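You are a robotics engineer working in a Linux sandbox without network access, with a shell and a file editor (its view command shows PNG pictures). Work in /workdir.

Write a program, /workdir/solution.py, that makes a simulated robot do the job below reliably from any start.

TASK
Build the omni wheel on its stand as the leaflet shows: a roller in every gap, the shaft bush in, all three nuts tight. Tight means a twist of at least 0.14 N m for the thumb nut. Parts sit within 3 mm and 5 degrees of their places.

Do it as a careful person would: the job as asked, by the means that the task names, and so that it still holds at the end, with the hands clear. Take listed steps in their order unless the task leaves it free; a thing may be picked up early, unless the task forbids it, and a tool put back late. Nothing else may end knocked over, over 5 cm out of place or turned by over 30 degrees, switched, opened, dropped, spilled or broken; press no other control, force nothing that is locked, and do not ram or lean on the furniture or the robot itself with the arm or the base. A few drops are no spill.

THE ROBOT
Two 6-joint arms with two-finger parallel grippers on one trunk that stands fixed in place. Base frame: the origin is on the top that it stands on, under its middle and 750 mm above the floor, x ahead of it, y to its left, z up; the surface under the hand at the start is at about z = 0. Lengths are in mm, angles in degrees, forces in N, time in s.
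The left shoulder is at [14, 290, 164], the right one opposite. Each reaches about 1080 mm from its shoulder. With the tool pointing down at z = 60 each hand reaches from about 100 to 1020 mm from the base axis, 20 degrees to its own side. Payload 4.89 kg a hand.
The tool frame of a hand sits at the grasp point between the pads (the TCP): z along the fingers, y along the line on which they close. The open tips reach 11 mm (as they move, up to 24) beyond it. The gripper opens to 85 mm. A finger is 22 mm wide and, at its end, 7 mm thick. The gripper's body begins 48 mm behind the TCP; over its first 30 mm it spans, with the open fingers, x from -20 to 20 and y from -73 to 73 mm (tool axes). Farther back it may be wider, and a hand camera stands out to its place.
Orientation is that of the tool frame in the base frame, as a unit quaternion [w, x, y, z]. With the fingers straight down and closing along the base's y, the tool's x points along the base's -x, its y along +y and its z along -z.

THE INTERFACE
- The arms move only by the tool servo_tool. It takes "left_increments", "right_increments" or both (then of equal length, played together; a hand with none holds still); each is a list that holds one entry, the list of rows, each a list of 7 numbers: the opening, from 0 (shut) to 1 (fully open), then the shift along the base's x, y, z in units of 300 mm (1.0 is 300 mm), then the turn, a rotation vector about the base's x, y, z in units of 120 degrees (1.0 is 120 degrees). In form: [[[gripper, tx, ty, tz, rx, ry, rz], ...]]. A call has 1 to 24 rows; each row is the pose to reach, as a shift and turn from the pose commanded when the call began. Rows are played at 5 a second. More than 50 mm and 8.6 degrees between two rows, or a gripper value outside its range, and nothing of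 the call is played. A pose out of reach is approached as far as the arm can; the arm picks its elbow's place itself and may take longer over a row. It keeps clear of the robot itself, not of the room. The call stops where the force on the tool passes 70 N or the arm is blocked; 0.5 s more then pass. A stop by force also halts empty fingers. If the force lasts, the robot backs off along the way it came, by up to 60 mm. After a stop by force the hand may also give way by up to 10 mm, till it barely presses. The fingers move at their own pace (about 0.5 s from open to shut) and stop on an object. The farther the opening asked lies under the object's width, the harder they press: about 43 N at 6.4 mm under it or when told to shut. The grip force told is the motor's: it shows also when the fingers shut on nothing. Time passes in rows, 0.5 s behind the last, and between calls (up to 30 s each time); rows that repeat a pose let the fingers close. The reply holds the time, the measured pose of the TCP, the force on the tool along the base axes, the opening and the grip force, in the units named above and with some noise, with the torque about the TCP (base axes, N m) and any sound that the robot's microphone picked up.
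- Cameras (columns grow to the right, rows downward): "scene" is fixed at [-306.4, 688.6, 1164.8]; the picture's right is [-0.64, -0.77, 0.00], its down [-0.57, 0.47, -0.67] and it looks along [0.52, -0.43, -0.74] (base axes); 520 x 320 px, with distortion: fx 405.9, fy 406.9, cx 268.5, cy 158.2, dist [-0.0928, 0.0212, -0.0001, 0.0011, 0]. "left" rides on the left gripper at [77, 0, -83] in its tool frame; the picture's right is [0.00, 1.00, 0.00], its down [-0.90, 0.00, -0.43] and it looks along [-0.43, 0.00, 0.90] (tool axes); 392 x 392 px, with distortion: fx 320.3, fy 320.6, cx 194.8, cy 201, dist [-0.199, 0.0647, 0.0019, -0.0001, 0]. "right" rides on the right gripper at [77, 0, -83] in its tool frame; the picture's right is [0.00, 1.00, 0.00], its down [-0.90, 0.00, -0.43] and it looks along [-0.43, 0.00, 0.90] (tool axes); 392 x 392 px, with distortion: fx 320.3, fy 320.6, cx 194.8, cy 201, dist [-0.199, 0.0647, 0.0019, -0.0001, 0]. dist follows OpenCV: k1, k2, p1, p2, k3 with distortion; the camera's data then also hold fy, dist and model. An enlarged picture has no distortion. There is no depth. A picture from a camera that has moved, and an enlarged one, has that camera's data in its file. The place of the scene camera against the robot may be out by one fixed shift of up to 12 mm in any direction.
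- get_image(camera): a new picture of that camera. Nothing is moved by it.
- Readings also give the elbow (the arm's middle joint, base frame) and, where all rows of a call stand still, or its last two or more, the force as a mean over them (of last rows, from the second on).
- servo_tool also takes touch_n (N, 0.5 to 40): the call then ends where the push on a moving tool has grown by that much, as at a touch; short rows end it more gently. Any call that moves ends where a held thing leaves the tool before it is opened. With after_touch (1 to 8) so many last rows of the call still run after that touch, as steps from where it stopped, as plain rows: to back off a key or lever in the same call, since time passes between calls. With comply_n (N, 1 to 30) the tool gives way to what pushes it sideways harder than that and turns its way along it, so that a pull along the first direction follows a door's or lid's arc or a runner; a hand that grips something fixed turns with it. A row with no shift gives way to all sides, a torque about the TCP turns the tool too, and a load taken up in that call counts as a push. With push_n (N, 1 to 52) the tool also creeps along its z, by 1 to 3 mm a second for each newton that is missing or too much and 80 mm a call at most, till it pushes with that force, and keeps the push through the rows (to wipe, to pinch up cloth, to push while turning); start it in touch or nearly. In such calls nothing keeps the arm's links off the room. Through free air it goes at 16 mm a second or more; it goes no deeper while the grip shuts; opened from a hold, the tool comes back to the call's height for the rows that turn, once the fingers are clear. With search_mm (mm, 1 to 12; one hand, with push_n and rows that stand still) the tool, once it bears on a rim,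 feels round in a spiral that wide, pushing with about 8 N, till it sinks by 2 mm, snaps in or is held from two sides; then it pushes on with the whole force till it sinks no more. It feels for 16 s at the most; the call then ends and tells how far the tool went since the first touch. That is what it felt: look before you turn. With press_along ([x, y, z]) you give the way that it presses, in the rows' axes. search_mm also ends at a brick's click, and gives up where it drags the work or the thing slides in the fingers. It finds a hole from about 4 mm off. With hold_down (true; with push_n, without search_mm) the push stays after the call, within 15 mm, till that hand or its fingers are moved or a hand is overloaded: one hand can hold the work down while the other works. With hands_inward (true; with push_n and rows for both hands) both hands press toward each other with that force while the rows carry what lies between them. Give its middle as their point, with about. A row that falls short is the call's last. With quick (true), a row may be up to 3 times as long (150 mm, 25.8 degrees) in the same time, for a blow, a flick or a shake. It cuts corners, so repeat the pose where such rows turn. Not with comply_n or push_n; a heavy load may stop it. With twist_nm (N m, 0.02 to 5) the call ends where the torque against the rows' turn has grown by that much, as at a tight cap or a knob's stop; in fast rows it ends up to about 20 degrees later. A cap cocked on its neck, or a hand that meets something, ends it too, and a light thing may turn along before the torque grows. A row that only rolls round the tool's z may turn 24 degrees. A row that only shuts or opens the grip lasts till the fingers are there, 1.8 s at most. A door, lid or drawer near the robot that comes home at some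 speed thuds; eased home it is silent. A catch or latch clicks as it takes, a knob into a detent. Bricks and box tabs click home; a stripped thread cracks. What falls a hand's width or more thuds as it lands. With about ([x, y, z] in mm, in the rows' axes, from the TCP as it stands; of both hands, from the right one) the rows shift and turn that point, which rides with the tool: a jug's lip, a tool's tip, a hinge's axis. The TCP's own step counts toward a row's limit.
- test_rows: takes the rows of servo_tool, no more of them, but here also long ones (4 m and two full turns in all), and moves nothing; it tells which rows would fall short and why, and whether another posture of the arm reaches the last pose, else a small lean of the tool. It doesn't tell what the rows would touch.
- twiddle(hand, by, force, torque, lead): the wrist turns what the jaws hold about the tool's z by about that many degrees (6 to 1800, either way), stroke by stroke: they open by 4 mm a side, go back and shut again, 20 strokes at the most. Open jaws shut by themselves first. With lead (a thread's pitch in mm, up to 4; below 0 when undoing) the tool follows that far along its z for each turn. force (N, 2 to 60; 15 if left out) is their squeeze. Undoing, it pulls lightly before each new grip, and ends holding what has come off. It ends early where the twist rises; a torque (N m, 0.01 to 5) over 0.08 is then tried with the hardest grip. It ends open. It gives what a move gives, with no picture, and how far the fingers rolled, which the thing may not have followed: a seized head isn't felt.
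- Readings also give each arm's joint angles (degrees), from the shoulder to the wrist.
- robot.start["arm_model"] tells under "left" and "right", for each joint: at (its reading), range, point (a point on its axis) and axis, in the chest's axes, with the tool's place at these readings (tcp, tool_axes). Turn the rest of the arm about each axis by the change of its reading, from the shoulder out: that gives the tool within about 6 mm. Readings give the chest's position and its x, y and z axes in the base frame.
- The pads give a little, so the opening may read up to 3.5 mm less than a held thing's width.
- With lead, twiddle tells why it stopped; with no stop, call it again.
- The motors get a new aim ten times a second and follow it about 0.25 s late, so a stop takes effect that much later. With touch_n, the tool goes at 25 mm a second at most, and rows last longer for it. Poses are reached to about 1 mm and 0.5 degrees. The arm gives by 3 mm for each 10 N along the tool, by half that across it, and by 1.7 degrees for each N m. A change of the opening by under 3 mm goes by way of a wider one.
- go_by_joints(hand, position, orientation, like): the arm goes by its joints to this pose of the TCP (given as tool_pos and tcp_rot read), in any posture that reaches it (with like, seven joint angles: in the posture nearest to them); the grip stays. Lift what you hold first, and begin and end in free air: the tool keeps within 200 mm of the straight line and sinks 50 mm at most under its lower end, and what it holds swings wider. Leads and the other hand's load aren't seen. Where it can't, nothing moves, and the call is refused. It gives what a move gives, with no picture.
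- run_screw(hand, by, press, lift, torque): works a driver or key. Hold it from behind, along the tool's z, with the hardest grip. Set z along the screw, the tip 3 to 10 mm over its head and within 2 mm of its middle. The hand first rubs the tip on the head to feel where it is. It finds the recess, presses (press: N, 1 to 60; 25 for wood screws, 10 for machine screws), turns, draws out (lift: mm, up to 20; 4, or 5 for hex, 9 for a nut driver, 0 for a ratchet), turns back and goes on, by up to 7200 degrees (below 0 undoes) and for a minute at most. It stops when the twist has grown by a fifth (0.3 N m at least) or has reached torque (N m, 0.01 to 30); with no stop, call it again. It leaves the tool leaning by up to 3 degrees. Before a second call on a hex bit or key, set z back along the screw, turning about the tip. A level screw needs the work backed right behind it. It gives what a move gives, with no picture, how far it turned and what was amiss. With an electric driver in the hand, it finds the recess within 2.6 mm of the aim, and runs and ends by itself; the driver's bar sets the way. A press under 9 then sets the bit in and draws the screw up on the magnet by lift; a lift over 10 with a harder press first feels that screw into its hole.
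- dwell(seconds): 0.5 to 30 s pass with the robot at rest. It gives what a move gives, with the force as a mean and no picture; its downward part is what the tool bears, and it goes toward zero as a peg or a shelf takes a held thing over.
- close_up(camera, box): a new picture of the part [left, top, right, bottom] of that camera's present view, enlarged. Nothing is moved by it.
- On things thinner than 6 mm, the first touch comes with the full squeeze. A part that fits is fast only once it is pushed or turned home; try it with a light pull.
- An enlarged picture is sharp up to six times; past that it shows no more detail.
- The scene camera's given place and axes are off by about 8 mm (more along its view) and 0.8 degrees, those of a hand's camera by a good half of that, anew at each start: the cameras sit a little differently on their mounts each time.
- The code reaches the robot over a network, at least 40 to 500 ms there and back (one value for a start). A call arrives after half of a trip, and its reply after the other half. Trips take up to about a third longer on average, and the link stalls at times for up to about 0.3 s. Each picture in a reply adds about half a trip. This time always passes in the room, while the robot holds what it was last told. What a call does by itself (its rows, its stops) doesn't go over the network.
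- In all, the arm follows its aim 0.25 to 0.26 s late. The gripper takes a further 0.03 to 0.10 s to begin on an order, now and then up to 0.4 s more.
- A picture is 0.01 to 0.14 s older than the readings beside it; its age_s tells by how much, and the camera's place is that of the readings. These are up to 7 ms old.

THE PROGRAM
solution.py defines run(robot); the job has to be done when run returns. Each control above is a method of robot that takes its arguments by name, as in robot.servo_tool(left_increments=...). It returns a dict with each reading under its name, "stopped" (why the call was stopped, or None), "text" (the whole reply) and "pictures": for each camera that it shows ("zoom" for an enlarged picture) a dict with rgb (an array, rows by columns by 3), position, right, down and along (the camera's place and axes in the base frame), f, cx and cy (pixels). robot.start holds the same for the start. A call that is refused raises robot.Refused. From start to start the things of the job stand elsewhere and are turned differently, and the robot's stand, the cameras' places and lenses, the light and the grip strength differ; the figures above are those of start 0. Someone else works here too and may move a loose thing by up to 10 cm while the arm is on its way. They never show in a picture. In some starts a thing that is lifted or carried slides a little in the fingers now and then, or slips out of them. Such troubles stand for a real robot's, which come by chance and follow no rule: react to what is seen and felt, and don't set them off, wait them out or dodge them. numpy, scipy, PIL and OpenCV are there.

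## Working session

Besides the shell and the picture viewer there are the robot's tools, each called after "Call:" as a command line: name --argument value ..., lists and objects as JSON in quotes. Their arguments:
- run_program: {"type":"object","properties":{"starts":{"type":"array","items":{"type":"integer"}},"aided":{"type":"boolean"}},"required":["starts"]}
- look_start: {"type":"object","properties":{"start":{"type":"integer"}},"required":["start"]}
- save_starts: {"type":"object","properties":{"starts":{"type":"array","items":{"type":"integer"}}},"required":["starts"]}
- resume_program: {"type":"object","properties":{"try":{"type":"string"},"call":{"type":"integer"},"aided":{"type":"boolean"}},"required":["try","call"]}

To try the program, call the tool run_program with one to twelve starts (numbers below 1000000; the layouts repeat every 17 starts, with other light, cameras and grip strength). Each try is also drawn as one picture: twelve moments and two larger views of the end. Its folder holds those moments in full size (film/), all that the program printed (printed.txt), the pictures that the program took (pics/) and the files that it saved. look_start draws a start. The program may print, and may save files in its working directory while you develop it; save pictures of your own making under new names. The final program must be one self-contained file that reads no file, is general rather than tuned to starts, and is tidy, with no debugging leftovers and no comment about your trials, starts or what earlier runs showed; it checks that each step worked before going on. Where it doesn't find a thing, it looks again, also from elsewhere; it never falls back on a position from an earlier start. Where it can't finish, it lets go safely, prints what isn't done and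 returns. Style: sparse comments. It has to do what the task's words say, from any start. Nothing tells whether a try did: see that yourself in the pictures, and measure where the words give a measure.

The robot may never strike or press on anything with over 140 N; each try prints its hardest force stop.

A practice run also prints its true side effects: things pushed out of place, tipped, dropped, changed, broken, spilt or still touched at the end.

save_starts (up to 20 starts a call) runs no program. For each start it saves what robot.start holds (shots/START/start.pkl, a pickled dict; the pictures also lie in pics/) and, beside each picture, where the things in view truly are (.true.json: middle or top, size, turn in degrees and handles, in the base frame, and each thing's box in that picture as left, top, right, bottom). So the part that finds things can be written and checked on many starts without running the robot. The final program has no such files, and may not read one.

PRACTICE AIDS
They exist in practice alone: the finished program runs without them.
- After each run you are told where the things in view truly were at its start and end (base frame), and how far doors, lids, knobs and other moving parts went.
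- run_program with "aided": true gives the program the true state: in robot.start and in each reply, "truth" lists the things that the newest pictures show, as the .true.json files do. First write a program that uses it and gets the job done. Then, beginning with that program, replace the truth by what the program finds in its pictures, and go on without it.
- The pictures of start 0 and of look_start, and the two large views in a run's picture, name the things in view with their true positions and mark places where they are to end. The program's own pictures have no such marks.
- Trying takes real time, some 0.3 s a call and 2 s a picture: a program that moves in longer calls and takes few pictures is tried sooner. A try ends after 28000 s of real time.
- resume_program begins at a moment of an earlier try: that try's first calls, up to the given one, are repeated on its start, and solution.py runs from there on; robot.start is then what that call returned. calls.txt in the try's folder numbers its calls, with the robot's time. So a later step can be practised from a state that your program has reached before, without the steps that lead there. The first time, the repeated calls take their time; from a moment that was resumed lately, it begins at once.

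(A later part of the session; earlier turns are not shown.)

Call:
run_program --starts '[0,1,2,3,4,5,6,7,8]'

```text
start 0: the program ran to its end; ended at 19 s after 14 calls; force stops 0; side effects: none; picture: runs/005_start0/film.png
truly, at the start (base frame, mm): roller carrier middle [199.0, 302.0, 16.0], turned 50.0 degrees; rubber roller middle [400.0, -150.0, 22.0], turned -90.0 degrees; rubber roller middle [400.0, -202.0, 22.0], turned -90.0 degrees; rubber roller middle [400.0, -254.0, 22.0], turned -90.0 degrees; rubber roller middle [400.0, -306.0, 22.0], turned -90.0 degrees; rubber roller middle [400.0, -358.0, 22.0], turned -90.0 degrees; rubber roller middle [400.0, -410.0, 22.0], turned -90.0 degrees; carrier cover middle [400.0, 349.0, 13.0], turned -79.0 degrees; roller carrier middle [402.0, 169.0, 16.0], turned 166.0 degrees; rubber roller middle [315.0, -150.0, 22.0], turned -90.0 degrees; rubber roller middle [315.0, -202.0, 22.0], turned -90.0 degrees; rubber roller middle [315.0, -254.0, 22.0], turned -90.0 degrees; rubber roller middle [315.0, -306.0, 22.0], turned -90.0 degrees; rubber roller middle [315.0, -358.0, 22.0], turned -90.0 degrees; rubber roller middle [315.0, -410.0, 22.0], turned -90.0 degrees; shaft bush middle [257.0, -320.0, 39.0], turned -8.0 degrees
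truly, at the end (base frame, mm): roller carrier middle [199.0, 302.0, 16.0], turned 50.0 degrees; rubber roller middle [400.0, -150.0, 22.0], turned -90.0 degrees; rubber roller middle [400.0, -202.0, 22.0], turned -90.0 degrees; rubber roller middle [400.0, -254.0, 22.0], turned -90.0 degrees; rubber roller middle [400.0, -306.0, 22.0], turned -90.0 degrees; rubber roller middle [400.0, -358.0, 22.0], turned -90.0 degrees; rubber roller middle [400.0, -410.0, 22.0], turned -90.0 degrees; carrier cover middle [400.0, 349.0, 13.0], turned -79.0 degrees; roller carrier middle [402.0, 169.0, 16.0], turned 166.0 degrees; rubber roller middle [315.0, -150.0, 22.0], turned -90.0 degrees; rubber roller middle [315.0, -202.0, 22.0], turned -90.0 degrees; rubber roller middle [315.0, -254.0, 22.0], turned -90.0 degrees; rubber roller middle [315.0, -306.0, 22.0], turned -90.0 degrees; rubber roller middle [315.0, -358.0, 22.0], turned -90.0 degrees; rubber roller middle [315.0, -410.0, 22.0], turned -90.0 degrees; carrier cover middle [439.0, -19.0, 5.0], turned -90.0 degrees

start 1: the program ran to its end; ended at 14 s after 14 calls; force stops 0; side effects: none; picture: runs/005_start1/film.png
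truly, at the start (base frame, mm): roller carrier middle [239.0, 355.0, 16.0], turned 2.0 degrees; rubber roller middle [450.0, -200.0, 22.0], turned -90.0 degrees; rubber roller middle [450.0, -252.0, 22.0], turned -90.0 degrees; rubber roller middle [450.0, -304.0, 22.0], turned -90.0 degrees; rubber roller middle [450.0, -356.0, 22.0], turned -90.0 degrees; rubber roller middle [450.0, -408.0, 22.0], turned -90.0 degrees; rubber roller middle [450.0, -460.0, 22.0], turned -90.0 degrees; carrier cover middle [420.0, 387.0, 13.0], turned -73.0 degrees; roller carrier middle [209.0, 157.0, 16.0], turned -84.0 degrees; rubber roller middle [365.0, -200.0, 22.0], turned -90.0 degrees; rubber roller middle [365.0, -252.0, 22.0], turned -90.0 degrees; rubber roller middle [365.0, -304.0, 22.0], turned -90.0 degrees; rubber roller middle [365.0, -356.0, 22.0], turned -90.0 degrees; rubber roller middle [365.0, -408.0, 22.0], turned -90.0 degrees; rubber roller middle [365.0, -460.0, 22.0], turned -90.0 degrees; carrier cover middle [443.0, 166.0, 13.0], turned -16.0 degrees
truly, at the end (base frame, mm): roller carrier middle [239.0, 355.0, 16.0], turned 2.0 degrees; rubber roller middle [450.0, -200.0, 22.0], turned -90.0 degrees; rubber roller middle [450.0, -252.0, 22.0], turned -90.0 degrees; rubber roller middle [450.0, -304.0, 22.0], turned -90.0 degrees; rubber roller middle [450.0, -356.0, 22.0], turned -90.0 degrees; rubber roller middle [450.0, -408.0, 22.0], turned -90.0 degrees; rubber roller middle [450.0, -460.0, 22.0], turned -90.0 degrees; carrier cover middle [420.0, 387.0, 13.0], turned -73.0 degrees; roller carrier middle [209.0, 157.0, 16.0], turned -84.0 degrees; rubber roller middle [365.0, -200.0, 22.0], turned -90.0 degrees; rubber roller middle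 [365.0, -252.0, 22.0], turned -90.0 degrees; rubber roller middle [365.0, -304.0, 22.0], turned -90.0 degrees; rubber roller middle [365.0, -356.0, 22.0], turned -90.0 degrees; rubber roller middle [365.0, -408.0, 22.0], turned -90.0 degrees; rubber roller middle [365.0, -460.0, 22.0], turned -90.0 degrees; carrier cover middle [443.0, 166.0, 13.0], turned -16.0 degrees

start 2: the program ran to its end; ended at 12 s after 14 calls; force stops 0; side effects: none; picture: runs/005_start2/film.png
truly, at the start (base frame, mm): roller carrier middle [278.0, 414.0, 16.0], turned -74.0 degrees; rubber roller middle [450.0, -100.0, 22.0], turned -90.0 degrees; rubber roller middle [450.0, -152.0, 22.0], turned -90.0 degrees; rubber roller middle [450.0, -204.0, 22.0], turned -90.0 degrees; rubber roller middle [450.0, -256.0, 22.0], turned -90.0 degrees; rubber roller middle [450.0, -308.0, 22.0], turned -90.0 degrees; rubber roller middle [450.0, -360.0, 22.0], turned -90.0 degrees; carrier cover middle [430.0, 425.0, 13.0], turned -94.0 degrees; roller carrier middle [243.0, 249.0, 16.0], turned 25.0 degrees; rubber roller middle [365.0, -100.0, 22.0], turned -90.0 degrees; rubber roller middle [365.0, -152.0, 22.0], turned -90.0 degrees; rubber roller middle [365.0, -204.0, 22.0], turned -90.0 degrees; rubber roller middle [365.0, -256.0, 22.0], turned -90.0 degrees; rubber roller middle [365.0, -308.0, 22.0], turned -90.0 degrees; rubber roller middle [365.0, -360.0, 22.0], turned -90.0 degrees; carrier cover middle [436.0, 248.0, 13.0], turned -73.0 degrees
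truly, at the end (base frame, mm): roller carrier middle [278.0, 414.0, 16.0], turned -74.0 degrees; rubber roller middle [450.0, -100.0, 22.0], turned -90.0 degrees; rubber roller middle [450.0, -152.0, 22.0], turned -90.0 degrees; rubber roller middle [450.0, -204.0, 22.0], turned -90.0 degrees; rubber roller middle [450.0, -256.0, 22.0], turned -90.0 degrees; rubber roller middle [450.0, -308.0, 22.0], turned -90.0 degrees; rubber roller middle [450.0, -360.0, 22.0], turned -90.0 degrees; carrier cover middle [430.0, 425.0, 13.0], turned -94.0 degrees; roller carrier middle [243.0, 249.0, 16.0], turned 25.0 degrees; rubber roller middle [365.0, -100.0, 22.0], turned -90.0 degrees; rubber roller middle [365.0, -152.0, 22.0], turned -90.0 degrees; rubber roller middle [365.0, -204.0, 22.0], turned -90.0 degrees; rubber roller middle [365.0, -256.0, 22.0], turned -90.0 degrees; rubber roller middle [365.0, -308.0, 22.0], turned -90.0 degrees; rubber roller middle [365.0, -360.0, 22.0], turned -90.0 degrees; carrier cover middle [436.0, 248.0, 13.0], turned -73.0 degrees

start 3: the program ran to its end; ended at 14 s after 14 calls; force stops 0; side effects: none; picture: runs/005_start3/film.png
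truly, at the start (base frame, mm): roller carrier middle [232.0, 397.0, 16.0], turned -131.0 degrees; rubber roller middle [432.0, -206.0, 22.0], turned -88.0 degrees; rubber roller middle [435.0, -258.0, 22.0], turned -88.0 degrees; rubber roller middle [437.0, -310.0, 22.0], turned -88.0 degrees; rubber roller middle [439.0, -361.0, 22.0], turned -88.0 degrees; rubber roller middle [441.0, -413.0, 22.0], turned -88.0 degrees; rubber roller middle [444.0, -465.0, 22.0], turned -88.0 degrees; carrier cover middle [416.0, 418.0, 11.0], turned 178.0 degrees; roller carrier middle [247.0, 240.0, 16.0], turned 2.0 degrees; rubber roller middle [347.0, -209.0, 22.0], turned -88.0 degrees; rubber roller middle [350.0, -261.0, 22.0], turned -88.0 degrees; rubber roller middle [352.0, -313.0, 22.0], turned -88.0 degrees; rubber roller middle [354.0, -365.0, 22.0], turned -88.0 degrees; rubber roller middle [356.0, -417.0, 22.0], turned -88.0 degrees; rubber roller middle [359.0, -469.0, 22.0], turned -88.0 degrees; carrier cover middle [442.0, 166.0, 13.0], turned -57.0 degrees
truly, at the end (base frame, mm): roller carrier middle [232.0, 397.0, 16.0], turned -131.0 degrees; rubber roller middle [432.0, -206.0, 22.0], turned -88.0 degrees; rubber roller middle [435.0, -258.0, 22.0], turned -88.0 degrees; rubber roller middle [437.0, -310.0, 22.0], turned -88.0 degrees; rubber roller middle [439.0, -361.0, 22.0], turned -88.0 degrees; rubber roller middle [441.0, -413.0, 22.0], turned -88.0 degrees; rubber roller middle [444.0, -465.0, 22.0], turned -88.0 degrees; carrier cover middle [416.0, 418.0, 11.0], turned 178.0 degrees; roller carrier middle [247.0, 240.0, 16.0], turned 2.0 degrees; rubber roller middle [347.0, -209.0, 22.0], turned -88.0 degrees; rubber roller middle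 [350.0, -261.0, 22.0], turned -88.0 degrees; rubber roller middle [352.0, -313.0, 22.0], turned -88.0 degrees; rubber roller middle [354.0, -365.0, 22.0], turned -88.0 degrees; rubber roller middle [356.0, -417.0, 22.0], turned -88.0 degrees; rubber roller middle [359.0, -469.0, 22.0], turned -88.0 degrees; carrier cover middle [442.0, 166.0, 13.0], turned -57.0 degrees

start 4: the program ran to its end; ended at 13 s after 14 calls; force stops 0; side effects: none; picture: runs/005_start4/film.png
truly, at the start (base frame, mm): roller carrier middle [228.0, 332.0, 16.0], turned 161.0 degrees; rubber roller middle [453.0, -194.0, 22.0], turned -93.0 degrees; rubber roller middle [450.0, -246.0, 22.0], turned -93.0 degrees; rubber roller middle [447.0, -298.0, 22.0], turned -93.0 degrees; rubber roller middle [444.0, -350.0, 22.0], turned -93.0 degrees; rubber roller middle [441.0, -402.0, 22.0], turned -93.0 degrees; rubber roller middle [438.0, -454.0, 22.0], turned -93.0 degrees; carrier cover middle [440.0, 308.0, 13.0], turned -98.0 degrees; roller carrier middle [234.0, 152.0, 16.0], turned -88.0 degrees; rubber roller middle [368.0, -189.0, 22.0], turned -93.0 degrees; rubber roller middle [365.0, -241.0, 22.0], turned -93.0 degrees; rubber roller middle [362.0, -293.0, 22.0], turned -93.0 degrees; rubber roller middle [359.0, -345.0, 22.0], turned -93.0 degrees; rubber roller middle [356.0, -397.0, 22.0], turned -93.0 degrees; rubber roller middle [353.0, -449.0, 22.0], turned -93.0 degrees; carrier cover middle [440.0, 152.0, 13.0], turned -58.0 degrees
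truly, at the end (base frame, mm): roller carrier middle [228.0, 332.0, 16.0], turned 161.0 degrees; rubber roller middle [453.0, -194.0, 22.0], turned -93.0 degrees; rubber roller middle [450.0, -246.0, 22.0], turned -93.0 degrees; rubber roller middle [447.0, -298.0, 22.0], turned -93.0 degrees; rubber roller middle [444.0, -350.0, 22.0], turned -93.0 degrees; rubber roller middle [441.0, -402.0, 22.0], turned -93.0 degrees; rubber roller middle [438.0, -454.0, 22.0], turned -93.0 degrees; carrier cover middle [440.0, 308.0, 13.0], turned -98.0 degrees; roller carrier middle [234.0, 152.0, 16.0], turned -88.0 degrees; rubber roller middle [368.0, -189.0, 22.0], turned -93.0 degrees; rubber roller middle [365.0, -241.0, 22.0], turned -93.0 degrees; rubber roller middle [362.0, -293.0, 22.0], turned -93.0 degrees; rubber roller middle [359.0, -345.0, 22.0], turned -93.0 degrees; rubber roller middle [356.0, -397.0, 22.0], turned -93.0 degrees; rubber roller middle [353.0, -449.0, 22.0], turned -93.0 degrees; carrier cover middle [440.0, 152.0, 13.0], turned -58.0 degrees

start 5: the program ran to its end; ended at 12 s after 14 calls; force stops 0; side effects: none; picture: runs/005_start5/film.png
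truly, at the start (base frame, mm): roller carrier middle [264.0, 429.0, 16.0], turned -97.0 degrees; rubber roller middle [450.0, -150.0, 22.0], turned -90.0 degrees; rubber roller middle [450.0, -202.0, 22.0], turned -90.0 degrees; rubber roller middle [450.0, -254.0, 22.0], turned -90.0 degrees; rubber roller middle [450.0, -306.0, 22.0], turned -90.0 degrees; rubber roller middle [450.0, -358.0, 22.0], turned -90.0 degrees; rubber roller middle [450.0, -410.0, 22.0], turned -90.0 degrees; carrier cover middle [435.0, 380.0, 13.0], turned -97.0 degrees; roller carrier middle [205.0, 202.0, 16.0], turned -32.0 degrees; rubber roller middle [365.0, -150.0, 22.0], turned -90.0 degrees; rubber roller middle [365.0, -202.0, 22.0], turned -90.0 degrees; rubber roller middle [365.0, -254.0, 22.0], turned -90.0 degrees; rubber roller middle [365.0, -306.0, 22.0], turned -90.0 degrees; rubber roller middle [365.0, -358.0, 22.0], turned -90.0 degrees; rubber roller middle [365.0, -410.0, 22.0], turned -90.0 degrees; carrier cover middle [437.0, 224.0, 13.0], turned -57.0 degrees
truly, at the end (base frame, mm): roller carrier middle [264.0, 429.0, 16.0], turned -97.0 degrees; rubber roller middle [450.0, -150.0, 22.0], turned -90.0 degrees; rubber roller middle [450.0, -202.0, 22.0], turned -90.0 degrees; rubber roller middle [450.0, -254.0, 22.0], turned -90.0 degrees; rubber roller middle [450.0, -306.0, 22.0], turned -90.0 degrees; rubber roller middle [450.0, -358.0, 22.0], turned -90.0 degrees; rubber roller middle [450.0, -410.0, 22.0], turned -90.0 degrees; carrier cover middle [435.0, 380.0, 13.0], turned -97.0 degrees; roller carrier middle [205.0, 202.0, 16.0], turned -32.0 degrees; rubber roller middle [365.0, -150.0, 22.0], turned -90.0 degrees; rubber roller middle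 [365.0, -202.0, 22.0], turned -90.0 degrees; rubber roller middle [365.0, -254.0, 22.0], turned -90.0 degrees; rubber roller middle [365.0, -306.0, 22.0], turned -90.0 degrees; rubber roller middle [365.0, -358.0, 22.0], turned -90.0 degrees; rubber roller middle [365.0, -410.0, 22.0], turned -90.0 degrees; carrier cover middle [437.0, 224.0, 13.0], turned -57.0 degrees

start 6: the program ran to its end; ended at 12 s after 14 calls; force stops 0; side effects: none; picture: runs/005_start6/film.png
truly, at the start (base frame, mm): roller carrier middle [210.0, 334.0, 15.0], turned -107.0 degrees; rubber roller middle [455.0, -219.0, 22.0], turned -95.0 degrees; rubber roller middle [451.0, -271.0, 22.0], turned -95.0 degrees; rubber roller middle [446.0, -323.0, 22.0], turned -95.0 degrees; rubber roller middle [442.0, -375.0, 22.0], turned -95.0 degrees; rubber roller middle [438.0, -427.0, 22.0], turned -95.0 degrees; rubber roller middle [433.0, -479.0, 22.0], turned -95.0 degrees; carrier cover middle [431.0, 344.0, 13.0], turned 152.0 degrees; roller carrier middle [297.0, 167.0, 16.0], turned -107.0 degrees; rubber roller middle [366.0, -264.0, 22.0], turned -95.0 degrees; rubber roller middle [362.0, -316.0, 22.0], turned -95.0 degrees; rubber roller middle [357.0, -368.0, 22.0], turned -95.0 degrees; rubber roller middle [353.0, -420.0, 22.0], turned -95.0 degrees; rubber roller middle [348.0, -471.0, 22.0], turned -95.0 degrees; carrier cover middle [446.0, 126.0, 13.0], turned -86.0 degrees; shaft bush middle [217.0, -268.0, 39.0], turned -102.0 degrees
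truly, at the end (base frame, mm): roller carrier middle [210.0, 334.0, 15.0], turned -107.0 degrees; rubber roller middle [455.0, -219.0, 22.0], turned -95.0 degrees; rubber roller middle [451.0, -271.0, 22.0], turned -95.0 degrees; rubber roller middle [446.0, -323.0, 22.0], turned -95.0 degrees; rubber roller middle [442.0, -375.0, 22.0], turned -95.0 degrees; rubber roller middle [438.0, -427.0, 22.0], turned -95.0 degrees; rubber roller middle [433.0, -479.0, 22.0], turned -95.0 degrees; carrier cover middle [431.0, 344.0, 13.0], turned 152.0 degrees; roller carrier middle [297.0, 167.0, 16.0], turned -107.0 degrees; rubber roller middle [370.0, -212.0, 22.0], turned -95.0 degrees; rubber roller middle [366.0, -264.0, 22.0], turned -95.0 degrees; rubber roller middle [362.0, -316.0, 22.0], turned -95.0 degrees; rubber roller middle [357.0, -368.0, 22.0], turned -95.0 degrees; rubber roller middle [353.0, -420.0, 22.0], turned -95.0 degrees; rubber roller middle [348.0, -471.0, 22.0], turned -95.0 degrees; carrier cover middle [446.0, 126.0, 13.0], turned -86.0 degrees

start 7: the program ran to its end; ended at 15 s after 14 calls; force stops 0; side effects: none; picture: runs/005_start7/film.png
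truly, at the start (base frame, mm): roller carrier middle [228.0, 440.0, 16.0], turned 129.0 degrees; rubber roller middle [451.0, -92.0, 22.0], turned -91.0 degrees; rubber roller middle [450.0, -144.0, 22.0], turned -91.0 degrees; rubber roller middle [449.0, -196.0, 22.0], turned -91.0 degrees; rubber roller middle [448.0, -248.0, 22.0], turned -91.0 degrees; rubber roller middle [446.0, -300.0, 22.0], turned -91.0 degrees; rubber roller middle [445.0, -352.0, 22.0], turned -91.0 degrees; carrier cover middle [410.0, 492.0, 13.0], turned 174.0 degrees; roller carrier middle [237.0, 206.0, 16.0], turned -5.0 degrees; rubber roller middle [366.0, -90.0, 22.0], turned -91.0 degrees; rubber roller middle [365.0, -142.0, 22.0], turned -91.0 degrees; rubber roller middle [364.0, -194.0, 22.0], turned -91.0 degrees; rubber roller middle [363.0, -246.0, 22.0], turned -91.0 degrees; rubber roller middle [361.0, -298.0, 22.0], turned -91.0 degrees; rubber roller middle [360.0, -350.0, 22.0], turned -91.0 degrees; carrier cover middle [417.0, 272.0, 13.0], turned -55.0 degrees
truly, at the end (base frame, mm): roller carrier middle [228.0, 440.0, 16.0], turned 129.0 degrees; rubber roller middle [451.0, -92.0, 22.0], turned -91.0 degrees; rubber roller middle [450.0, -144.0, 22.0], turned -91.0 degrees; rubber roller middle [449.0, -196.0, 22.0], turned -91.0 degrees; rubber roller middle [448.0, -248.0, 22.0], turned -91.0 degrees; rubber roller middle [446.0, -300.0, 22.0], turned -91.0 degrees; rubber roller middle [445.0, -352.0, 22.0], turned -91.0 degrees; carrier cover middle [410.0, 492.0, 13.0], turned 174.0 degrees; roller carrier middle [237.0, 206.0, 16.0], turned -5.0 degrees; rubber roller middle [366.0, -90.0, 22.0], turned -91.0 degrees; rubber roller middle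 [365.0, -142.0, 22.0], turned -91.0 degrees; rubber roller middle [364.0, -194.0, 22.0], turned -91.0 degrees; rubber roller middle [363.0, -246.0, 22.0], turned -91.0 degrees; rubber roller middle [361.0, -298.0, 22.0], turned -91.0 degrees; rubber roller middle [360.0, -350.0, 22.0], turned -91.0 degrees; carrier cover middle [417.0, 272.0, 13.0], turned -55.0 degrees

start 8: the program ran to its end; ended at 14 s after 14 calls; force stops 0; side effects: none; picture: runs/005_start8/film.png
truly, at the start (base frame, mm): roller carrier middle [263.0, 440.0, 16.0], turned -163.0 degrees; rubber roller middle [444.0, -107.0, 22.0], turned -91.0 degrees; rubber roller middle [444.0, -159.0, 22.0], turned -91.0 degrees; rubber roller middle [443.0, -211.0, 22.0], turned -91.0 degrees; rubber roller middle [442.0, -263.0, 22.0], turned -91.0 degrees; rubber roller middle [442.0, -315.0, 22.0], turned -91.0 degrees; rubber roller middle [441.0, -367.0, 22.0], turned -91.0 degrees; carrier cover middle [416.0, 424.0, 13.0], turned -93.0 degrees; roller carrier middle [256.0, 249.0, 16.0], turned 11.0 degrees; rubber roller middle [359.0, -106.0, 22.0], turned -91.0 degrees; rubber roller middle [359.0, -158.0, 22.0], turned -91.0 degrees; rubber roller middle [358.0, -210.0, 22.0], turned -91.0 degrees; rubber roller middle [357.0, -262.0, 22.0], turned -91.0 degrees; rubber roller middle [357.0, -314.0, 22.0], turned -91.0 degrees; rubber roller middle [356.0, -366.0, 22.0], turned -91.0 degrees; carrier cover middle [425.0, 248.0, 13.0], turned 76.0 degrees
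truly, at the end (base frame, mm): roller carrier middle [263.0, 440.0, 16.0], turned -163.0 degrees; rubber roller middle [444.0, -107.0, 22.0], turned -91.0 degrees; rubber roller middle [444.0, -159.0, 22.0], turned -91.0 degrees; rubber roller middle [443.0, -211.0, 22.0], turned -91.0 degrees; rubber roller middle [442.0, -263.0, 22.0], turned -91.0 degrees; rubber roller middle [442.0, -315.0, 22.0], turned -91.0 degrees; rubber roller middle [441.0, -367.0, 22.0], turned -91.0 degrees; carrier cover middle [416.0, 424.0, 13.0], turned -93.0 degrees; roller carrier middle [256.0, 249.0, 16.0], turned 11.0 degrees; rubber roller middle [359.0, -106.0, 22.0], turned -91.0 degrees; rubber roller middle [359.0, -158.0, 22.0], turned -91.0 degrees; rubber roller middle [358.0, -210.0, 22.0], turned -91.0 degrees; rubber roller middle [357.0, -262.0, 22.0], turned -91.0 degrees; rubber roller middle [357.0, -314.0, 22.0], turned -91.0 degrees; rubber roller middle [356.0, -366.0, 22.0], turned -91.0 degrees; carrier cover middle [425.0, 248.0, 13.0], turned 76.0 degrees
```

```bash
cd /workdir; mkdir -p dev/sv; for s in 0 1 2 3 4 5 6 7 8; do cp runs/005_start$s/out.pkl dev/sv/$s.pkl; done; cd dev; cat > ortho0.py <<'E'
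import pickle, sys, numpy as np, cv2
from PIL import Image
def proj(p,P):
    Q=(P-p['position'])@np.array([p['right'],p['down'],p['along']]).T
    x,y=Q[...,0]/Q[...,2],Q[...,1]/Q[...,2]
    k1,k2,p1,p2,k3=p['dist']; r=x*x+y*y; s=1+k1*r+k2*r*r
    return p['f']*(x*s+2*p1*x*y+p2*(r+2*x*x))+p['cx'],p['fy']*(y*s+p1*(r+2*y*y)+2*p2*x*y)+p['cy']
X,Y=np.meshgrid(np.arange(680,60,-1.7),np.arange(650,-680,-1.7),indexing='ij')
P=np.dstack([X,Y,X*0+10])
ims=[]
for s in map(int,sys.argv[1:]):
    o=pickle.load(open(f'sv/{s}.pkl','rb'))
    best=np.full(X.shape,1e9); im=np.zeros(X.shape+(3,),np.uint8)
    for r in o:
        p=r['pic']; u,v=proj(p,P); w=cv2.remap(p['rgb'],u.astype('f4'),v.astype('f4'),cv2.INTER_LINEAR)
        d=abs(Y-p['position'][1]); m=d<best; im[m]=w[m]; best[m]=d[m]
    cv2.putText(im,str(s),(3,14),0,.5,(0,255,0),1)
    ims.append(im)
if len(ims)%2: ims.append(ims[0]*0)
Image.fromarray(np.vstack([np.hstack(ims[i:i+2]) for i in range(0,len(ims),2)])).save('../pics/a.png')
E
python ortho0.py 1 2 3 4 5 6 7 8
```

```text
(no output)
```

View /workdir/pics/a.png

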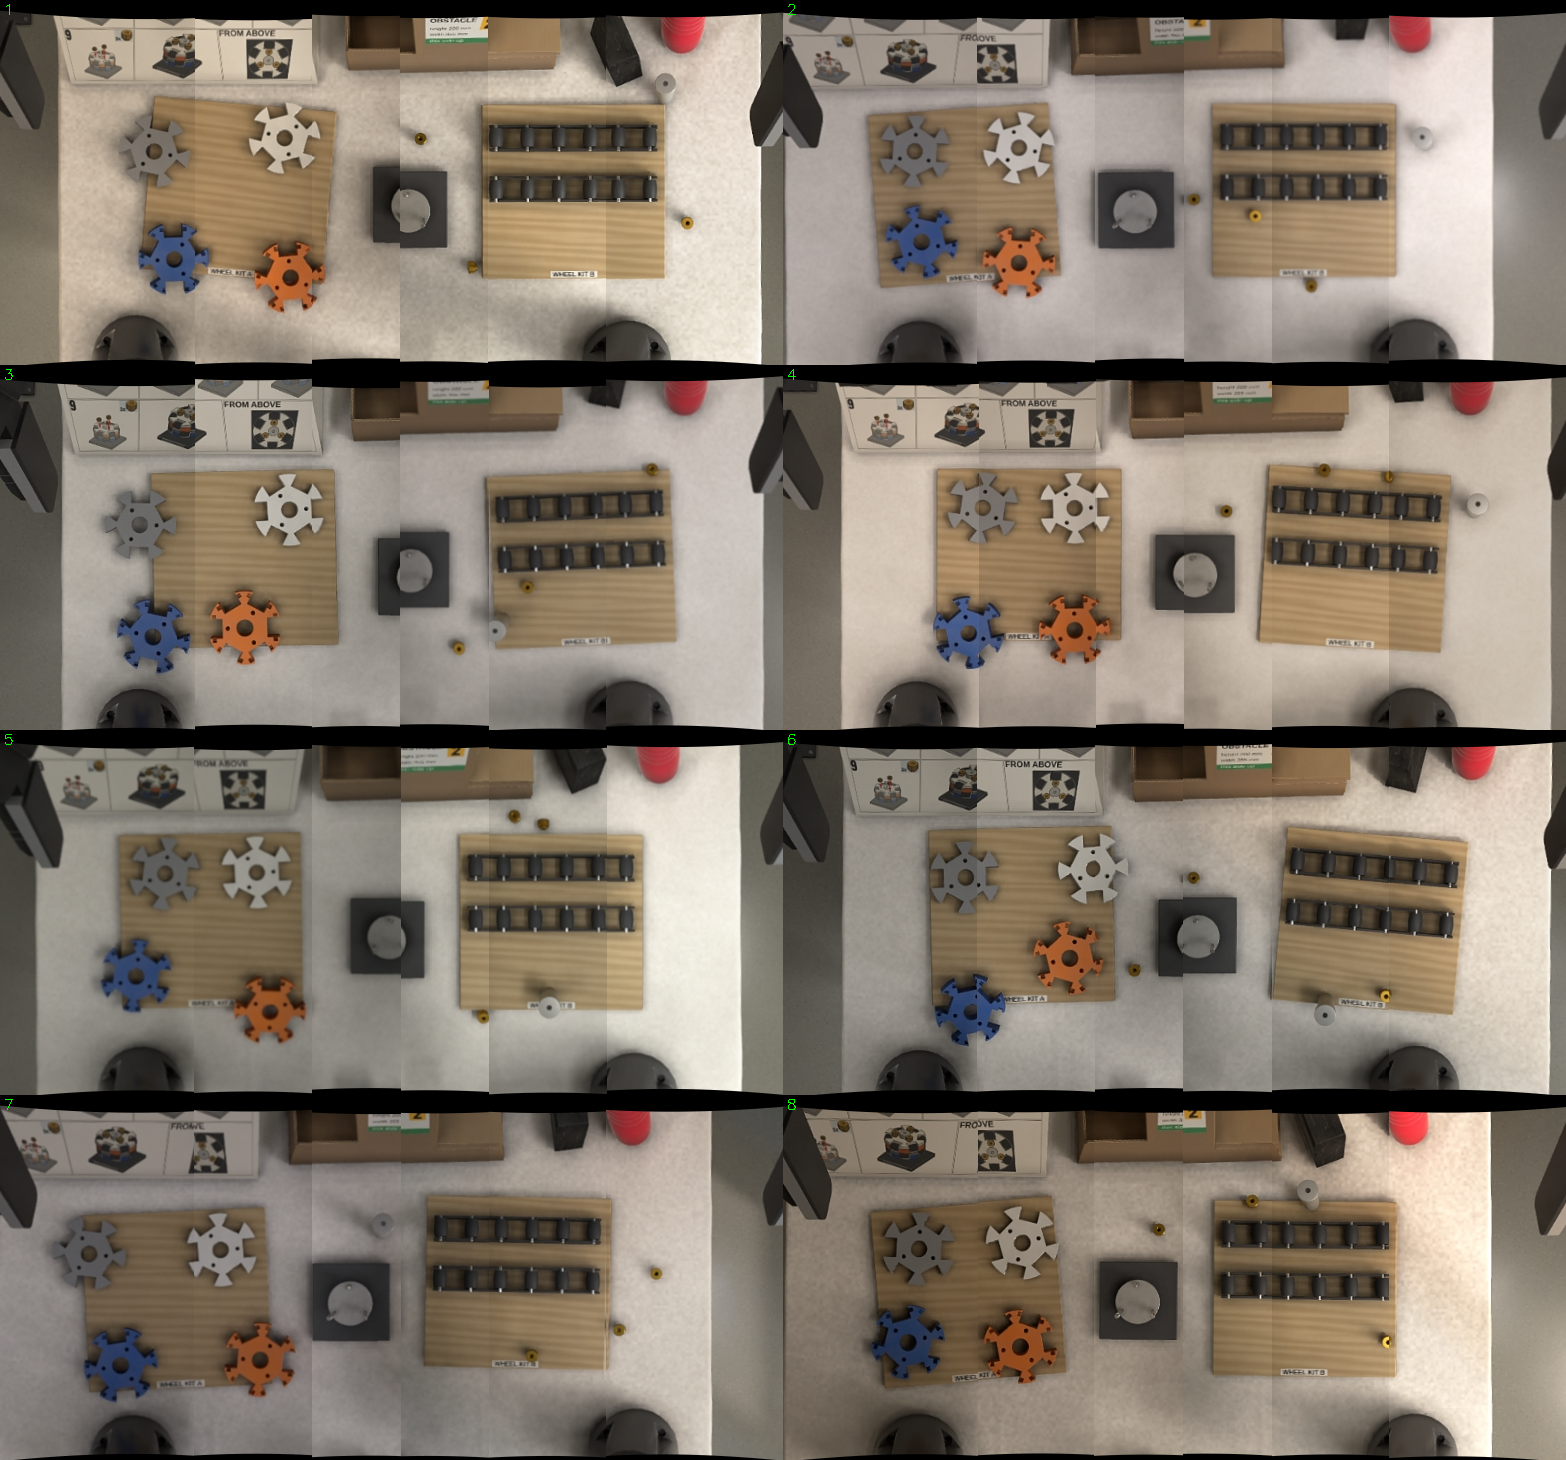

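Call:
run_program --starts '[9,10,11,12,13,14,15,16]'

```text
start 9: the program ran to its end; ended at 13 s after 14 calls; force stops 0; side effects: none; picture: runs/006_start9/film.png
truly, at the start (base frame, mm): roller carrier middle [242.0, 329.0, 16.0], turned 92.0 degrees; rubber roller middle [450.0, -200.0, 22.0], turned -90.0 degrees; rubber roller middle [450.0, -252.0, 22.0], turned -90.0 degrees; rubber roller middle [450.0, -304.0, 22.0], turned -90.0 degrees; rubber roller middle [450.0, -356.0, 22.0], turned -90.0 degrees; rubber roller middle [450.0, -408.0, 22.0], turned -90.0 degrees; rubber roller middle [450.0, -460.0, 22.0], turned -90.0 degrees; carrier cover middle [448.0, 340.0, 13.0], turned 11.0 degrees; roller carrier middle [225.0, 121.0, 16.0], turned 169.0 degrees; rubber roller middle [365.0, -200.0, 22.0], turned -90.0 degrees; rubber roller middle [365.0, -252.0, 22.0], turned -90.0 degrees; rubber roller middle [365.0, -304.0, 22.0], turned -90.0 degrees; rubber roller middle [365.0, -356.0, 22.0], turned -90.0 degrees; rubber roller middle [365.0, -408.0, 22.0], turned -90.0 degrees; rubber roller middle [365.0, -460.0, 22.0], turned -90.0 degrees; carrier cover middle [459.0, 153.0, 13.0], turned -100.0 degrees
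truly, at the end (base frame, mm): roller carrier middle [242.0, 329.0, 16.0], turned 92.0 degrees; rubber roller middle [450.0, -200.0, 22.0], turned -90.0 degrees; rubber roller middle [450.0, -252.0, 22.0], turned -90.0 degrees; rubber roller middle [450.0, -304.0, 22.0], turned -90.0 degrees; rubber roller middle [450.0, -356.0, 22.0], turned -90.0 degrees; rubber roller middle [450.0, -408.0, 22.0], turned -90.0 degrees; rubber roller middle [450.0, -460.0, 22.0], turned -90.0 degrees; carrier cover middle [448.0, 340.0, 13.0], turned 11.0 degrees; roller carrier middle [225.0, 121.0, 16.0], turned 169.0 degrees; rubber roller middle [365.0, -200.0, 22.0], turned -90.0 degrees; rubber roller middle [365.0, -252.0, 22.0], turned -90.0 degrees; rubber roller middle [365.0, -304.0, 22.0], turned -90.0 degrees; rubber roller middle [365.0, -356.0, 22.0], turned -90.0 degrees; rubber roller middle [365.0, -408.0, 22.0], turned -90.0 degrees; rubber roller middle [365.0, -460.0, 22.0], turned -90.0 degrees; carrier cover middle [459.0, 153.0, 13.0], turned -100.0 degrees

start 10: the program ran to its end; ended at 12 s after 14 calls; force stops 0; side effects: none; picture: runs/006_start10/film.png
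truly, at the start (base frame, mm): roller carrier middle [258.0, 372.0, 16.0], turned 133.0 degrees; rubber roller middle [450.0, -200.0, 22.0], turned -90.0 degrees; rubber roller middle [450.0, -252.0, 22.0], turned -90.0 degrees; rubber roller middle [450.0, -304.0, 22.0], turned -90.0 degrees; rubber roller middle [450.0, -356.0, 22.0], turned -90.0 degrees; rubber roller middle [450.0, -408.0, 22.0], turned -90.0 degrees; rubber roller middle [450.0, -460.0, 22.0], turned -90.0 degrees; carrier cover middle [426.0, 365.0, 13.0], turned 103.0 degrees; roller carrier middle [236.0, 174.0, 16.0], turned 16.0 degrees; rubber roller middle [365.0, -200.0, 22.0], turned -90.0 degrees; rubber roller middle [365.0, -252.0, 22.0], turned -90.0 degrees; rubber roller middle [365.0, -304.0, 22.0], turned -90.0 degrees; rubber roller middle [365.0, -356.0, 22.0], turned -90.0 degrees; rubber roller middle [365.0, -408.0, 22.0], turned -90.0 degrees; rubber roller middle [365.0, -460.0, 22.0], turned -90.0 degrees; carrier cover middle [434.0, 200.0, 13.0], turned -92.0 degrees
truly, at the end (base frame, mm): roller carrier middle [258.0, 372.0, 16.0], turned 133.0 degrees; rubber roller middle [450.0, -200.0, 22.0], turned -90.0 degrees; rubber roller middle [450.0, -252.0, 22.0], turned -90.0 degrees; rubber roller middle [450.0, -304.0, 22.0], turned -90.0 degrees; rubber roller middle [450.0, -356.0, 22.0], turned -90.0 degrees; rubber roller middle [450.0, -408.0, 22.0], turned -90.0 degrees; rubber roller middle [450.0, -460.0, 22.0], turned -90.0 degrees; carrier cover middle [426.0, 365.0, 13.0], turned 103.0 degrees; roller carrier middle [236.0, 174.0, 16.0], turned 16.0 degrees; rubber roller middle [365.0, -200.0, 22.0], turned -90.0 degrees; rubber roller middle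 [365.0, -252.0, 22.0], turned -90.0 degrees; rubber roller middle [365.0, -304.0, 22.0], turned -90.0 degrees; rubber roller middle [365.0, -356.0, 22.0], turned -90.0 degrees; rubber roller middle [365.0, -408.0, 22.0], turned -90.0 degrees; rubber roller middle [365.0, -460.0, 22.0], turned -90.0 degrees; carrier cover middle [434.0, 200.0, 13.0], turned -92.0 degrees

start 11: the program ran to its end; ended at 19 s after 14 calls; force stops 0; side effects: none; picture: runs/006_start11/film.png
truly, at the start (base frame, mm): roller carrier middle [278.0, 364.0, 16.0], turned -2.0 degrees; rubber roller middle [436.0, -218.0, 22.0], turned -88.0 degrees; rubber roller middle [437.0, -270.0, 22.0], turned -88.0 degrees; rubber roller middle [439.0, -322.0, 22.0], turned -88.0 degrees; rubber roller middle [440.0, -374.0, 22.0], turned -88.0 degrees; rubber roller middle [442.0, -426.0, 22.0], turned -88.0 degrees; rubber roller middle [444.0, -478.0, 22.0], turned -88.0 degrees; carrier cover middle [444.0, 299.0, 13.0], turned -100.0 degrees; roller carrier middle [208.0, 219.0, 16.0], turned 101.0 degrees; rubber roller middle [351.0, -221.0, 22.0], turned -88.0 degrees; rubber roller middle [352.0, -272.0, 22.0], turned -88.0 degrees; rubber roller middle [354.0, -324.0, 22.0], turned -88.0 degrees; rubber roller middle [355.0, -376.0, 22.0], turned -88.0 degrees; rubber roller middle [357.0, -428.0, 22.0], turned -88.0 degrees; rubber roller middle [359.0, -480.0, 22.0], turned -88.0 degrees; carrier cover middle [439.0, 143.0, 13.0], turned -60.0 degrees
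truly, at the end (base frame, mm): roller carrier middle [278.0, 364.0, 16.0], turned -2.0 degrees; rubber roller middle [436.0, -218.0, 22.0], turned -88.0 degrees; rubber roller middle [437.0, -270.0, 22.0], turned -88.0 degrees; rubber roller middle [439.0, -322.0, 22.0], turned -88.0 degrees; rubber roller middle [440.0, -374.0, 22.0], turned -88.0 degrees; rubber roller middle [442.0, -426.0, 22.0], turned -88.0 degrees; rubber roller middle [444.0, -478.0, 22.0], turned -88.0 degrees; carrier cover middle [444.0, 299.0, 13.0], turned -100.0 degrees; roller carrier middle [208.0, 219.0, 16.0], turned 101.0 degrees; rubber roller middle [351.0, -221.0, 22.0], turned -88.0 degrees; rubber roller middle [352.0, -272.0, 22.0], turned -88.0 degrees; rubber roller middle [354.0, -324.0, 22.0], turned -88.0 degrees; rubber roller middle [355.0, -376.0, 22.0], turned -88.0 degrees; rubber roller middle [357.0, -428.0, 22.0], turned -88.0 degrees; rubber roller middle [359.0, -480.0, 22.0], turned -88.0 degrees; carrier cover middle [439.0, 143.0, 13.0], turned -60.0 degrees

start 12: the program ran to its end; ended at 12 s after 14 calls; force stops 0; side effects: none; picture: runs/006_start12/film.png
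truly, at the start (base frame, mm): roller carrier middle [281.0, 408.0, 16.0], turned 95.0 degrees; rubber roller middle [450.0, -150.0, 22.0], turned -90.0 degrees; rubber roller middle [450.0, -202.0, 22.0], turned -90.0 degrees; rubber roller middle [450.0, -254.0, 22.0], turned -90.0 degrees; rubber roller middle [450.0, -306.0, 22.0], turned -90.0 degrees; rubber roller middle [450.0, -358.0, 22.0], turned -90.0 degrees; rubber roller middle [450.0, -410.0, 22.0], turned -90.0 degrees; carrier cover middle [444.0, 342.0, 13.0], turned -100.0 degrees; roller carrier middle [231.0, 219.0, 16.0], turned 52.0 degrees; rubber roller middle [365.0, -150.0, 22.0], turned -90.0 degrees; rubber roller middle [365.0, -202.0, 22.0], turned -90.0 degrees; rubber roller middle [365.0, -254.0, 22.0], turned -90.0 degrees; rubber roller middle [365.0, -306.0, 22.0], turned -90.0 degrees; rubber roller middle [365.0, -358.0, 22.0], turned -90.0 degrees; rubber roller middle [365.0, -410.0, 22.0], turned -90.0 degrees; carrier cover middle [439.0, 186.0, 13.0], turned -60.0 degrees
truly, at the end (base frame, mm): roller carrier middle [281.0, 408.0, 16.0], turned 95.0 degrees; rubber roller middle [450.0, -150.0, 22.0], turned -90.0 degrees; rubber roller middle [450.0, -202.0, 22.0], turned -90.0 degrees; rubber roller middle [450.0, -254.0, 22.0], turned -90.0 degrees; rubber roller middle [450.0, -306.0, 22.0], turned -90.0 degrees; rubber roller middle [450.0, -358.0, 22.0], turned -90.0 degrees; rubber roller middle [450.0, -410.0, 22.0], turned -90.0 degrees; carrier cover middle [444.0, 342.0, 13.0], turned -100.0 degrees; roller carrier middle [231.0, 219.0, 16.0], turned 52.0 degrees; rubber roller middle [365.0, -150.0, 22.0], turned -90.0 degrees; rubber roller middle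 [365.0, -202.0, 22.0], turned -90.0 degrees; rubber roller middle [365.0, -254.0, 22.0], turned -90.0 degrees; rubber roller middle [365.0, -306.0, 22.0], turned -90.0 degrees; rubber roller middle [365.0, -358.0, 22.0], turned -90.0 degrees; rubber roller middle [365.0, -410.0, 22.0], turned -90.0 degrees; carrier cover middle [439.0, 186.0, 13.0], turned -60.0 degrees

start 13: the program ran to its end; ended at 12 s after 14 calls; force stops 0; side effects: none; picture: runs/006_start13/film.png
truly, at the start (base frame, mm): roller carrier middle [251.0, 309.0, 16.0], turned 48.0 degrees; rubber roller middle [450.0, -150.0, 22.0], turned -90.0 degrees; rubber roller middle [450.0, -202.0, 22.0], turned -90.0 degrees; rubber roller middle [450.0, -254.0, 22.0], turned -90.0 degrees; rubber roller middle [450.0, -306.0, 22.0], turned -90.0 degrees; rubber roller middle [450.0, -358.0, 22.0], turned -90.0 degrees; rubber roller middle [450.0, -410.0, 22.0], turned -90.0 degrees; carrier cover middle [431.0, 357.0, 13.0], turned -77.0 degrees; roller carrier middle [248.0, 149.0, 16.0], turned -96.0 degrees; rubber roller middle [365.0, -150.0, 22.0], turned -90.0 degrees; rubber roller middle [365.0, -202.0, 22.0], turned -90.0 degrees; rubber roller middle [365.0, -254.0, 22.0], turned -90.0 degrees; rubber roller middle [365.0, -306.0, 22.0], turned -90.0 degrees; rubber roller middle [365.0, -358.0, 22.0], turned -90.0 degrees; rubber roller middle [365.0, -410.0, 22.0], turned -90.0 degrees; carrier cover middle [431.0, 183.0, 13.0], turned -62.0 degrees
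truly, at the end (base frame, mm): roller carrier middle [251.0, 309.0, 16.0], turned 48.0 degrees; rubber roller middle [450.0, -150.0, 22.0], turned -90.0 degrees; rubber roller middle [450.0, -202.0, 22.0], turned -90.0 degrees; rubber roller middle [450.0, -254.0, 22.0], turned -90.0 degrees; rubber roller middle [450.0, -306.0, 22.0], turned -90.0 degrees; rubber roller middle [450.0, -358.0, 22.0], turned -90.0 degrees; rubber roller middle [450.0, -410.0, 22.0], turned -90.0 degrees; carrier cover middle [431.0, 357.0, 13.0], turned -77.0 degrees; roller carrier middle [248.0, 149.0, 16.0], turned -96.0 degrees; rubber roller middle [365.0, -150.0, 22.0], turned -90.0 degrees; rubber roller middle [365.0, -202.0, 22.0], turned -90.0 degrees; rubber roller middle [365.0, -254.0, 22.0], turned -90.0 degrees; rubber roller middle [365.0, -306.0, 22.0], turned -90.0 degrees; rubber roller middle [365.0, -358.0, 22.0], turned -90.0 degrees; rubber roller middle [365.0, -410.0, 22.0], turned -90.0 degrees; carrier cover middle [431.0, 183.0, 13.0], turned -62.0 degrees

start 14: the program ran to its end; ended at 12 s after 14 calls; force stops 0; side effects: none; picture: runs/006_start14/film.png
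truly, at the start (base frame, mm): roller carrier middle [278.0, 401.0, 14.0], turned 90.0 degrees; rubber roller middle [450.0, -200.0, 22.0], turned -90.0 degrees; rubber roller middle [450.0, -252.0, 22.0], turned -90.0 degrees; rubber roller middle [450.0, -304.0, 22.0], turned -90.0 degrees; rubber roller middle [450.0, -356.0, 22.0], turned -90.0 degrees; rubber roller middle [450.0, -408.0, 22.0], turned -90.0 degrees; rubber roller middle [450.0, -460.0, 22.0], turned -90.0 degrees; carrier cover middle [433.0, 386.0, 13.0], turned -121.0 degrees; roller carrier middle [233.0, 190.0, 16.0], turned 112.0 degrees; rubber roller middle [365.0, -200.0, 22.0], turned -90.0 degrees; rubber roller middle [365.0, -252.0, 22.0], turned -90.0 degrees; rubber roller middle [365.0, -304.0, 22.0], turned -90.0 degrees; rubber roller middle [365.0, -356.0, 22.0], turned -90.0 degrees; rubber roller middle [365.0, -408.0, 22.0], turned -90.0 degrees; rubber roller middle [365.0, -460.0, 22.0], turned -90.0 degrees; carrier cover middle [440.0, 149.0, 13.0], turned -59.0 degrees
truly, at the end (base frame, mm): roller carrier middle [278.0, 401.0, 14.0], turned 90.0 degrees; rubber roller middle [450.0, -200.0, 22.0], turned -90.0 degrees; rubber roller middle [450.0, -252.0, 22.0], turned -90.0 degrees; rubber roller middle [450.0, -304.0, 22.0], turned -90.0 degrees; rubber roller middle [450.0, -356.0, 22.0], turned -90.0 degrees; rubber roller middle [450.0, -408.0, 22.0], turned -90.0 degrees; rubber roller middle [450.0, -460.0, 22.0], turned -90.0 degrees; carrier cover middle [433.0, 386.0, 13.0], turned -121.0 degrees; roller carrier middle [233.0, 190.0, 16.0], turned 112.0 degrees; rubber roller middle [365.0, -200.0, 22.0], turned -90.0 degrees; rubber roller middle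 [365.0, -252.0, 22.0], turned -90.0 degrees; rubber roller middle [365.0, -304.0, 22.0], turned -90.0 degrees; rubber roller middle [365.0, -356.0, 22.0], turned -90.0 degrees; rubber roller middle [365.0, -408.0, 22.0], turned -90.0 degrees; rubber roller middle [365.0, -460.0, 22.0], turned -90.0 degrees; carrier cover middle [440.0, 149.0, 13.0], turned -59.0 degrees

start 15: the program ran to its end; ended at 12 s after 14 calls; force stops 0; side effects: none; picture: runs/006_start15/film.png
truly, at the start (base frame, mm): roller carrier middle [241.0, 385.0, 16.0], turned 121.0 degrees; rubber roller middle [450.0, -200.0, 22.0], turned -90.0 degrees; rubber roller middle [450.0, -252.0, 22.0], turned -90.0 degrees; rubber roller middle [450.0, -304.0, 22.0], turned -90.0 degrees; rubber roller middle [450.0, -356.0, 22.0], turned -90.0 degrees; rubber roller middle [450.0, -408.0, 22.0], turned -90.0 degrees; rubber roller middle [450.0, -460.0, 22.0], turned -90.0 degrees; carrier cover middle [431.0, 340.0, 13.0], turned -94.0 degrees; rubber roller middle [365.0, -200.0, 22.0], turned -90.0 degrees; rubber roller middle [365.0, -252.0, 22.0], turned -90.0 degrees; rubber roller middle [365.0, -304.0, 22.0], turned -90.0 degrees; rubber roller middle [365.0, -356.0, 22.0], turned -90.0 degrees; rubber roller middle [365.0, -408.0, 22.0], turned -90.0 degrees; rubber roller middle [365.0, -460.0, 22.0], turned -90.0 degrees; carrier cover middle [441.0, 184.0, 13.0], turned -54.0 degrees; shaft bush middle [548.0, -385.0, 15.0], turned 90.0 degrees
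truly, at the end (base frame, mm): roller carrier middle [241.0, 385.0, 16.0], turned 121.0 degrees; rubber roller middle [450.0, -200.0, 22.0], turned -90.0 degrees; rubber roller middle [450.0, -252.0, 22.0], turned -90.0 degrees; rubber roller middle [450.0, -304.0, 22.0], turned -90.0 degrees; rubber roller middle [450.0, -356.0, 22.0], turned -90.0 degrees; rubber roller middle [450.0, -408.0, 22.0], turned -90.0 degrees; rubber roller middle [450.0, -460.0, 22.0], turned -90.0 degrees; carrier cover middle [431.0, 340.0, 13.0], turned -94.0 degrees; roller carrier middle [211.0, 165.0, 16.0], turned -161.0 degrees; rubber roller middle [365.0, -200.0, 22.0], turned -90.0 degrees; rubber roller middle [365.0, -252.0, 22.0], turned -90.0 degrees; rubber roller middle [365.0, -304.0, 22.0], turned -90.0 degrees; rubber roller middle [365.0, -356.0, 22.0], turned -90.0 degrees; rubber roller middle [365.0, -408.0, 22.0], turned -90.0 degrees; rubber roller middle [365.0, -460.0, 22.0], turned -90.0 degrees; carrier cover middle [441.0, 184.0, 13.0], turned -54.0 degrees

start 16: the program ran to its end; ended at 12 s after 14 calls; force stops 0; side effects: none; picture: runs/006_start16/film.png
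truly, at the start (base frame, mm): roller carrier middle [279.0, 441.0, 15.0], turned -32.0 degrees; rubber roller middle [450.0, -150.0, 22.0], turned -90.0 degrees; rubber roller middle [450.0, -202.0, 22.0], turned -90.0 degrees; rubber roller middle [450.0, -254.0, 22.0], turned -90.0 degrees; rubber roller middle [450.0, -306.0, 22.0], turned -90.0 degrees; rubber roller middle [450.0, -358.0, 22.0], turned -90.0 degrees; rubber roller middle [450.0, -410.0, 22.0], turned -90.0 degrees; carrier cover middle [440.0, 358.0, 13.0], turned -98.0 degrees; roller carrier middle [220.0, 170.0, 16.0], turned 124.0 degrees; rubber roller middle [365.0, -150.0, 22.0], turned -90.0 degrees; rubber roller middle [365.0, -202.0, 22.0], turned -90.0 degrees; rubber roller middle [365.0, -254.0, 22.0], turned -90.0 degrees; rubber roller middle [365.0, -306.0, 22.0], turned -90.0 degrees; rubber roller middle [365.0, -358.0, 22.0], turned -90.0 degrees; rubber roller middle [365.0, -410.0, 22.0], turned -90.0 degrees; carrier cover middle [440.0, 202.0, 13.0], turned -58.0 degrees
truly, at the end (base frame, mm): roller carrier middle [279.0, 441.0, 15.0], turned -32.0 degrees; rubber roller middle [450.0, -150.0, 22.0], turned -90.0 degrees; rubber roller middle [450.0, -202.0, 22.0], turned -90.0 degrees; rubber roller middle [450.0, -254.0, 22.0], turned -90.0 degrees; rubber roller middle [450.0, -306.0, 22.0], turned -90.0 degrees; rubber roller middle [450.0, -358.0, 22.0], turned -90.0 degrees; rubber roller middle [450.0, -410.0, 22.0], turned -90.0 degrees; carrier cover middle [440.0, 358.0, 13.0], turned -98.0 degrees; roller carrier middle [220.0, 170.0, 16.0], turned 124.0 degrees; rubber roller middle [365.0, -150.0, 22.0], turned -90.0 degrees; rubber roller middle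 [365.0, -202.0, 22.0], turned -90.0 degrees; rubber roller middle [365.0, -254.0, 22.0], turned -90.0 degrees; rubber roller middle [365.0, -306.0, 22.0], turned -90.0 degrees; rubber roller middle [365.0, -358.0, 22.0], turned -90.0 degrees; rubber roller middle [365.0, -410.0, 22.0], turned -90.0 degrees; carrier cover middle [440.0, 202.0, 13.0], turned -58.0 degrees
```

```bash
cd /workdir; for s in 9 10 11 12 13 14 15 16; do cp runs/006_start$s/out.pkl dev/sv/$s.pkl; done; cd dev; python ortho0.py 9 10 11 12 13 14 15 16
```

```text
(no output)
```

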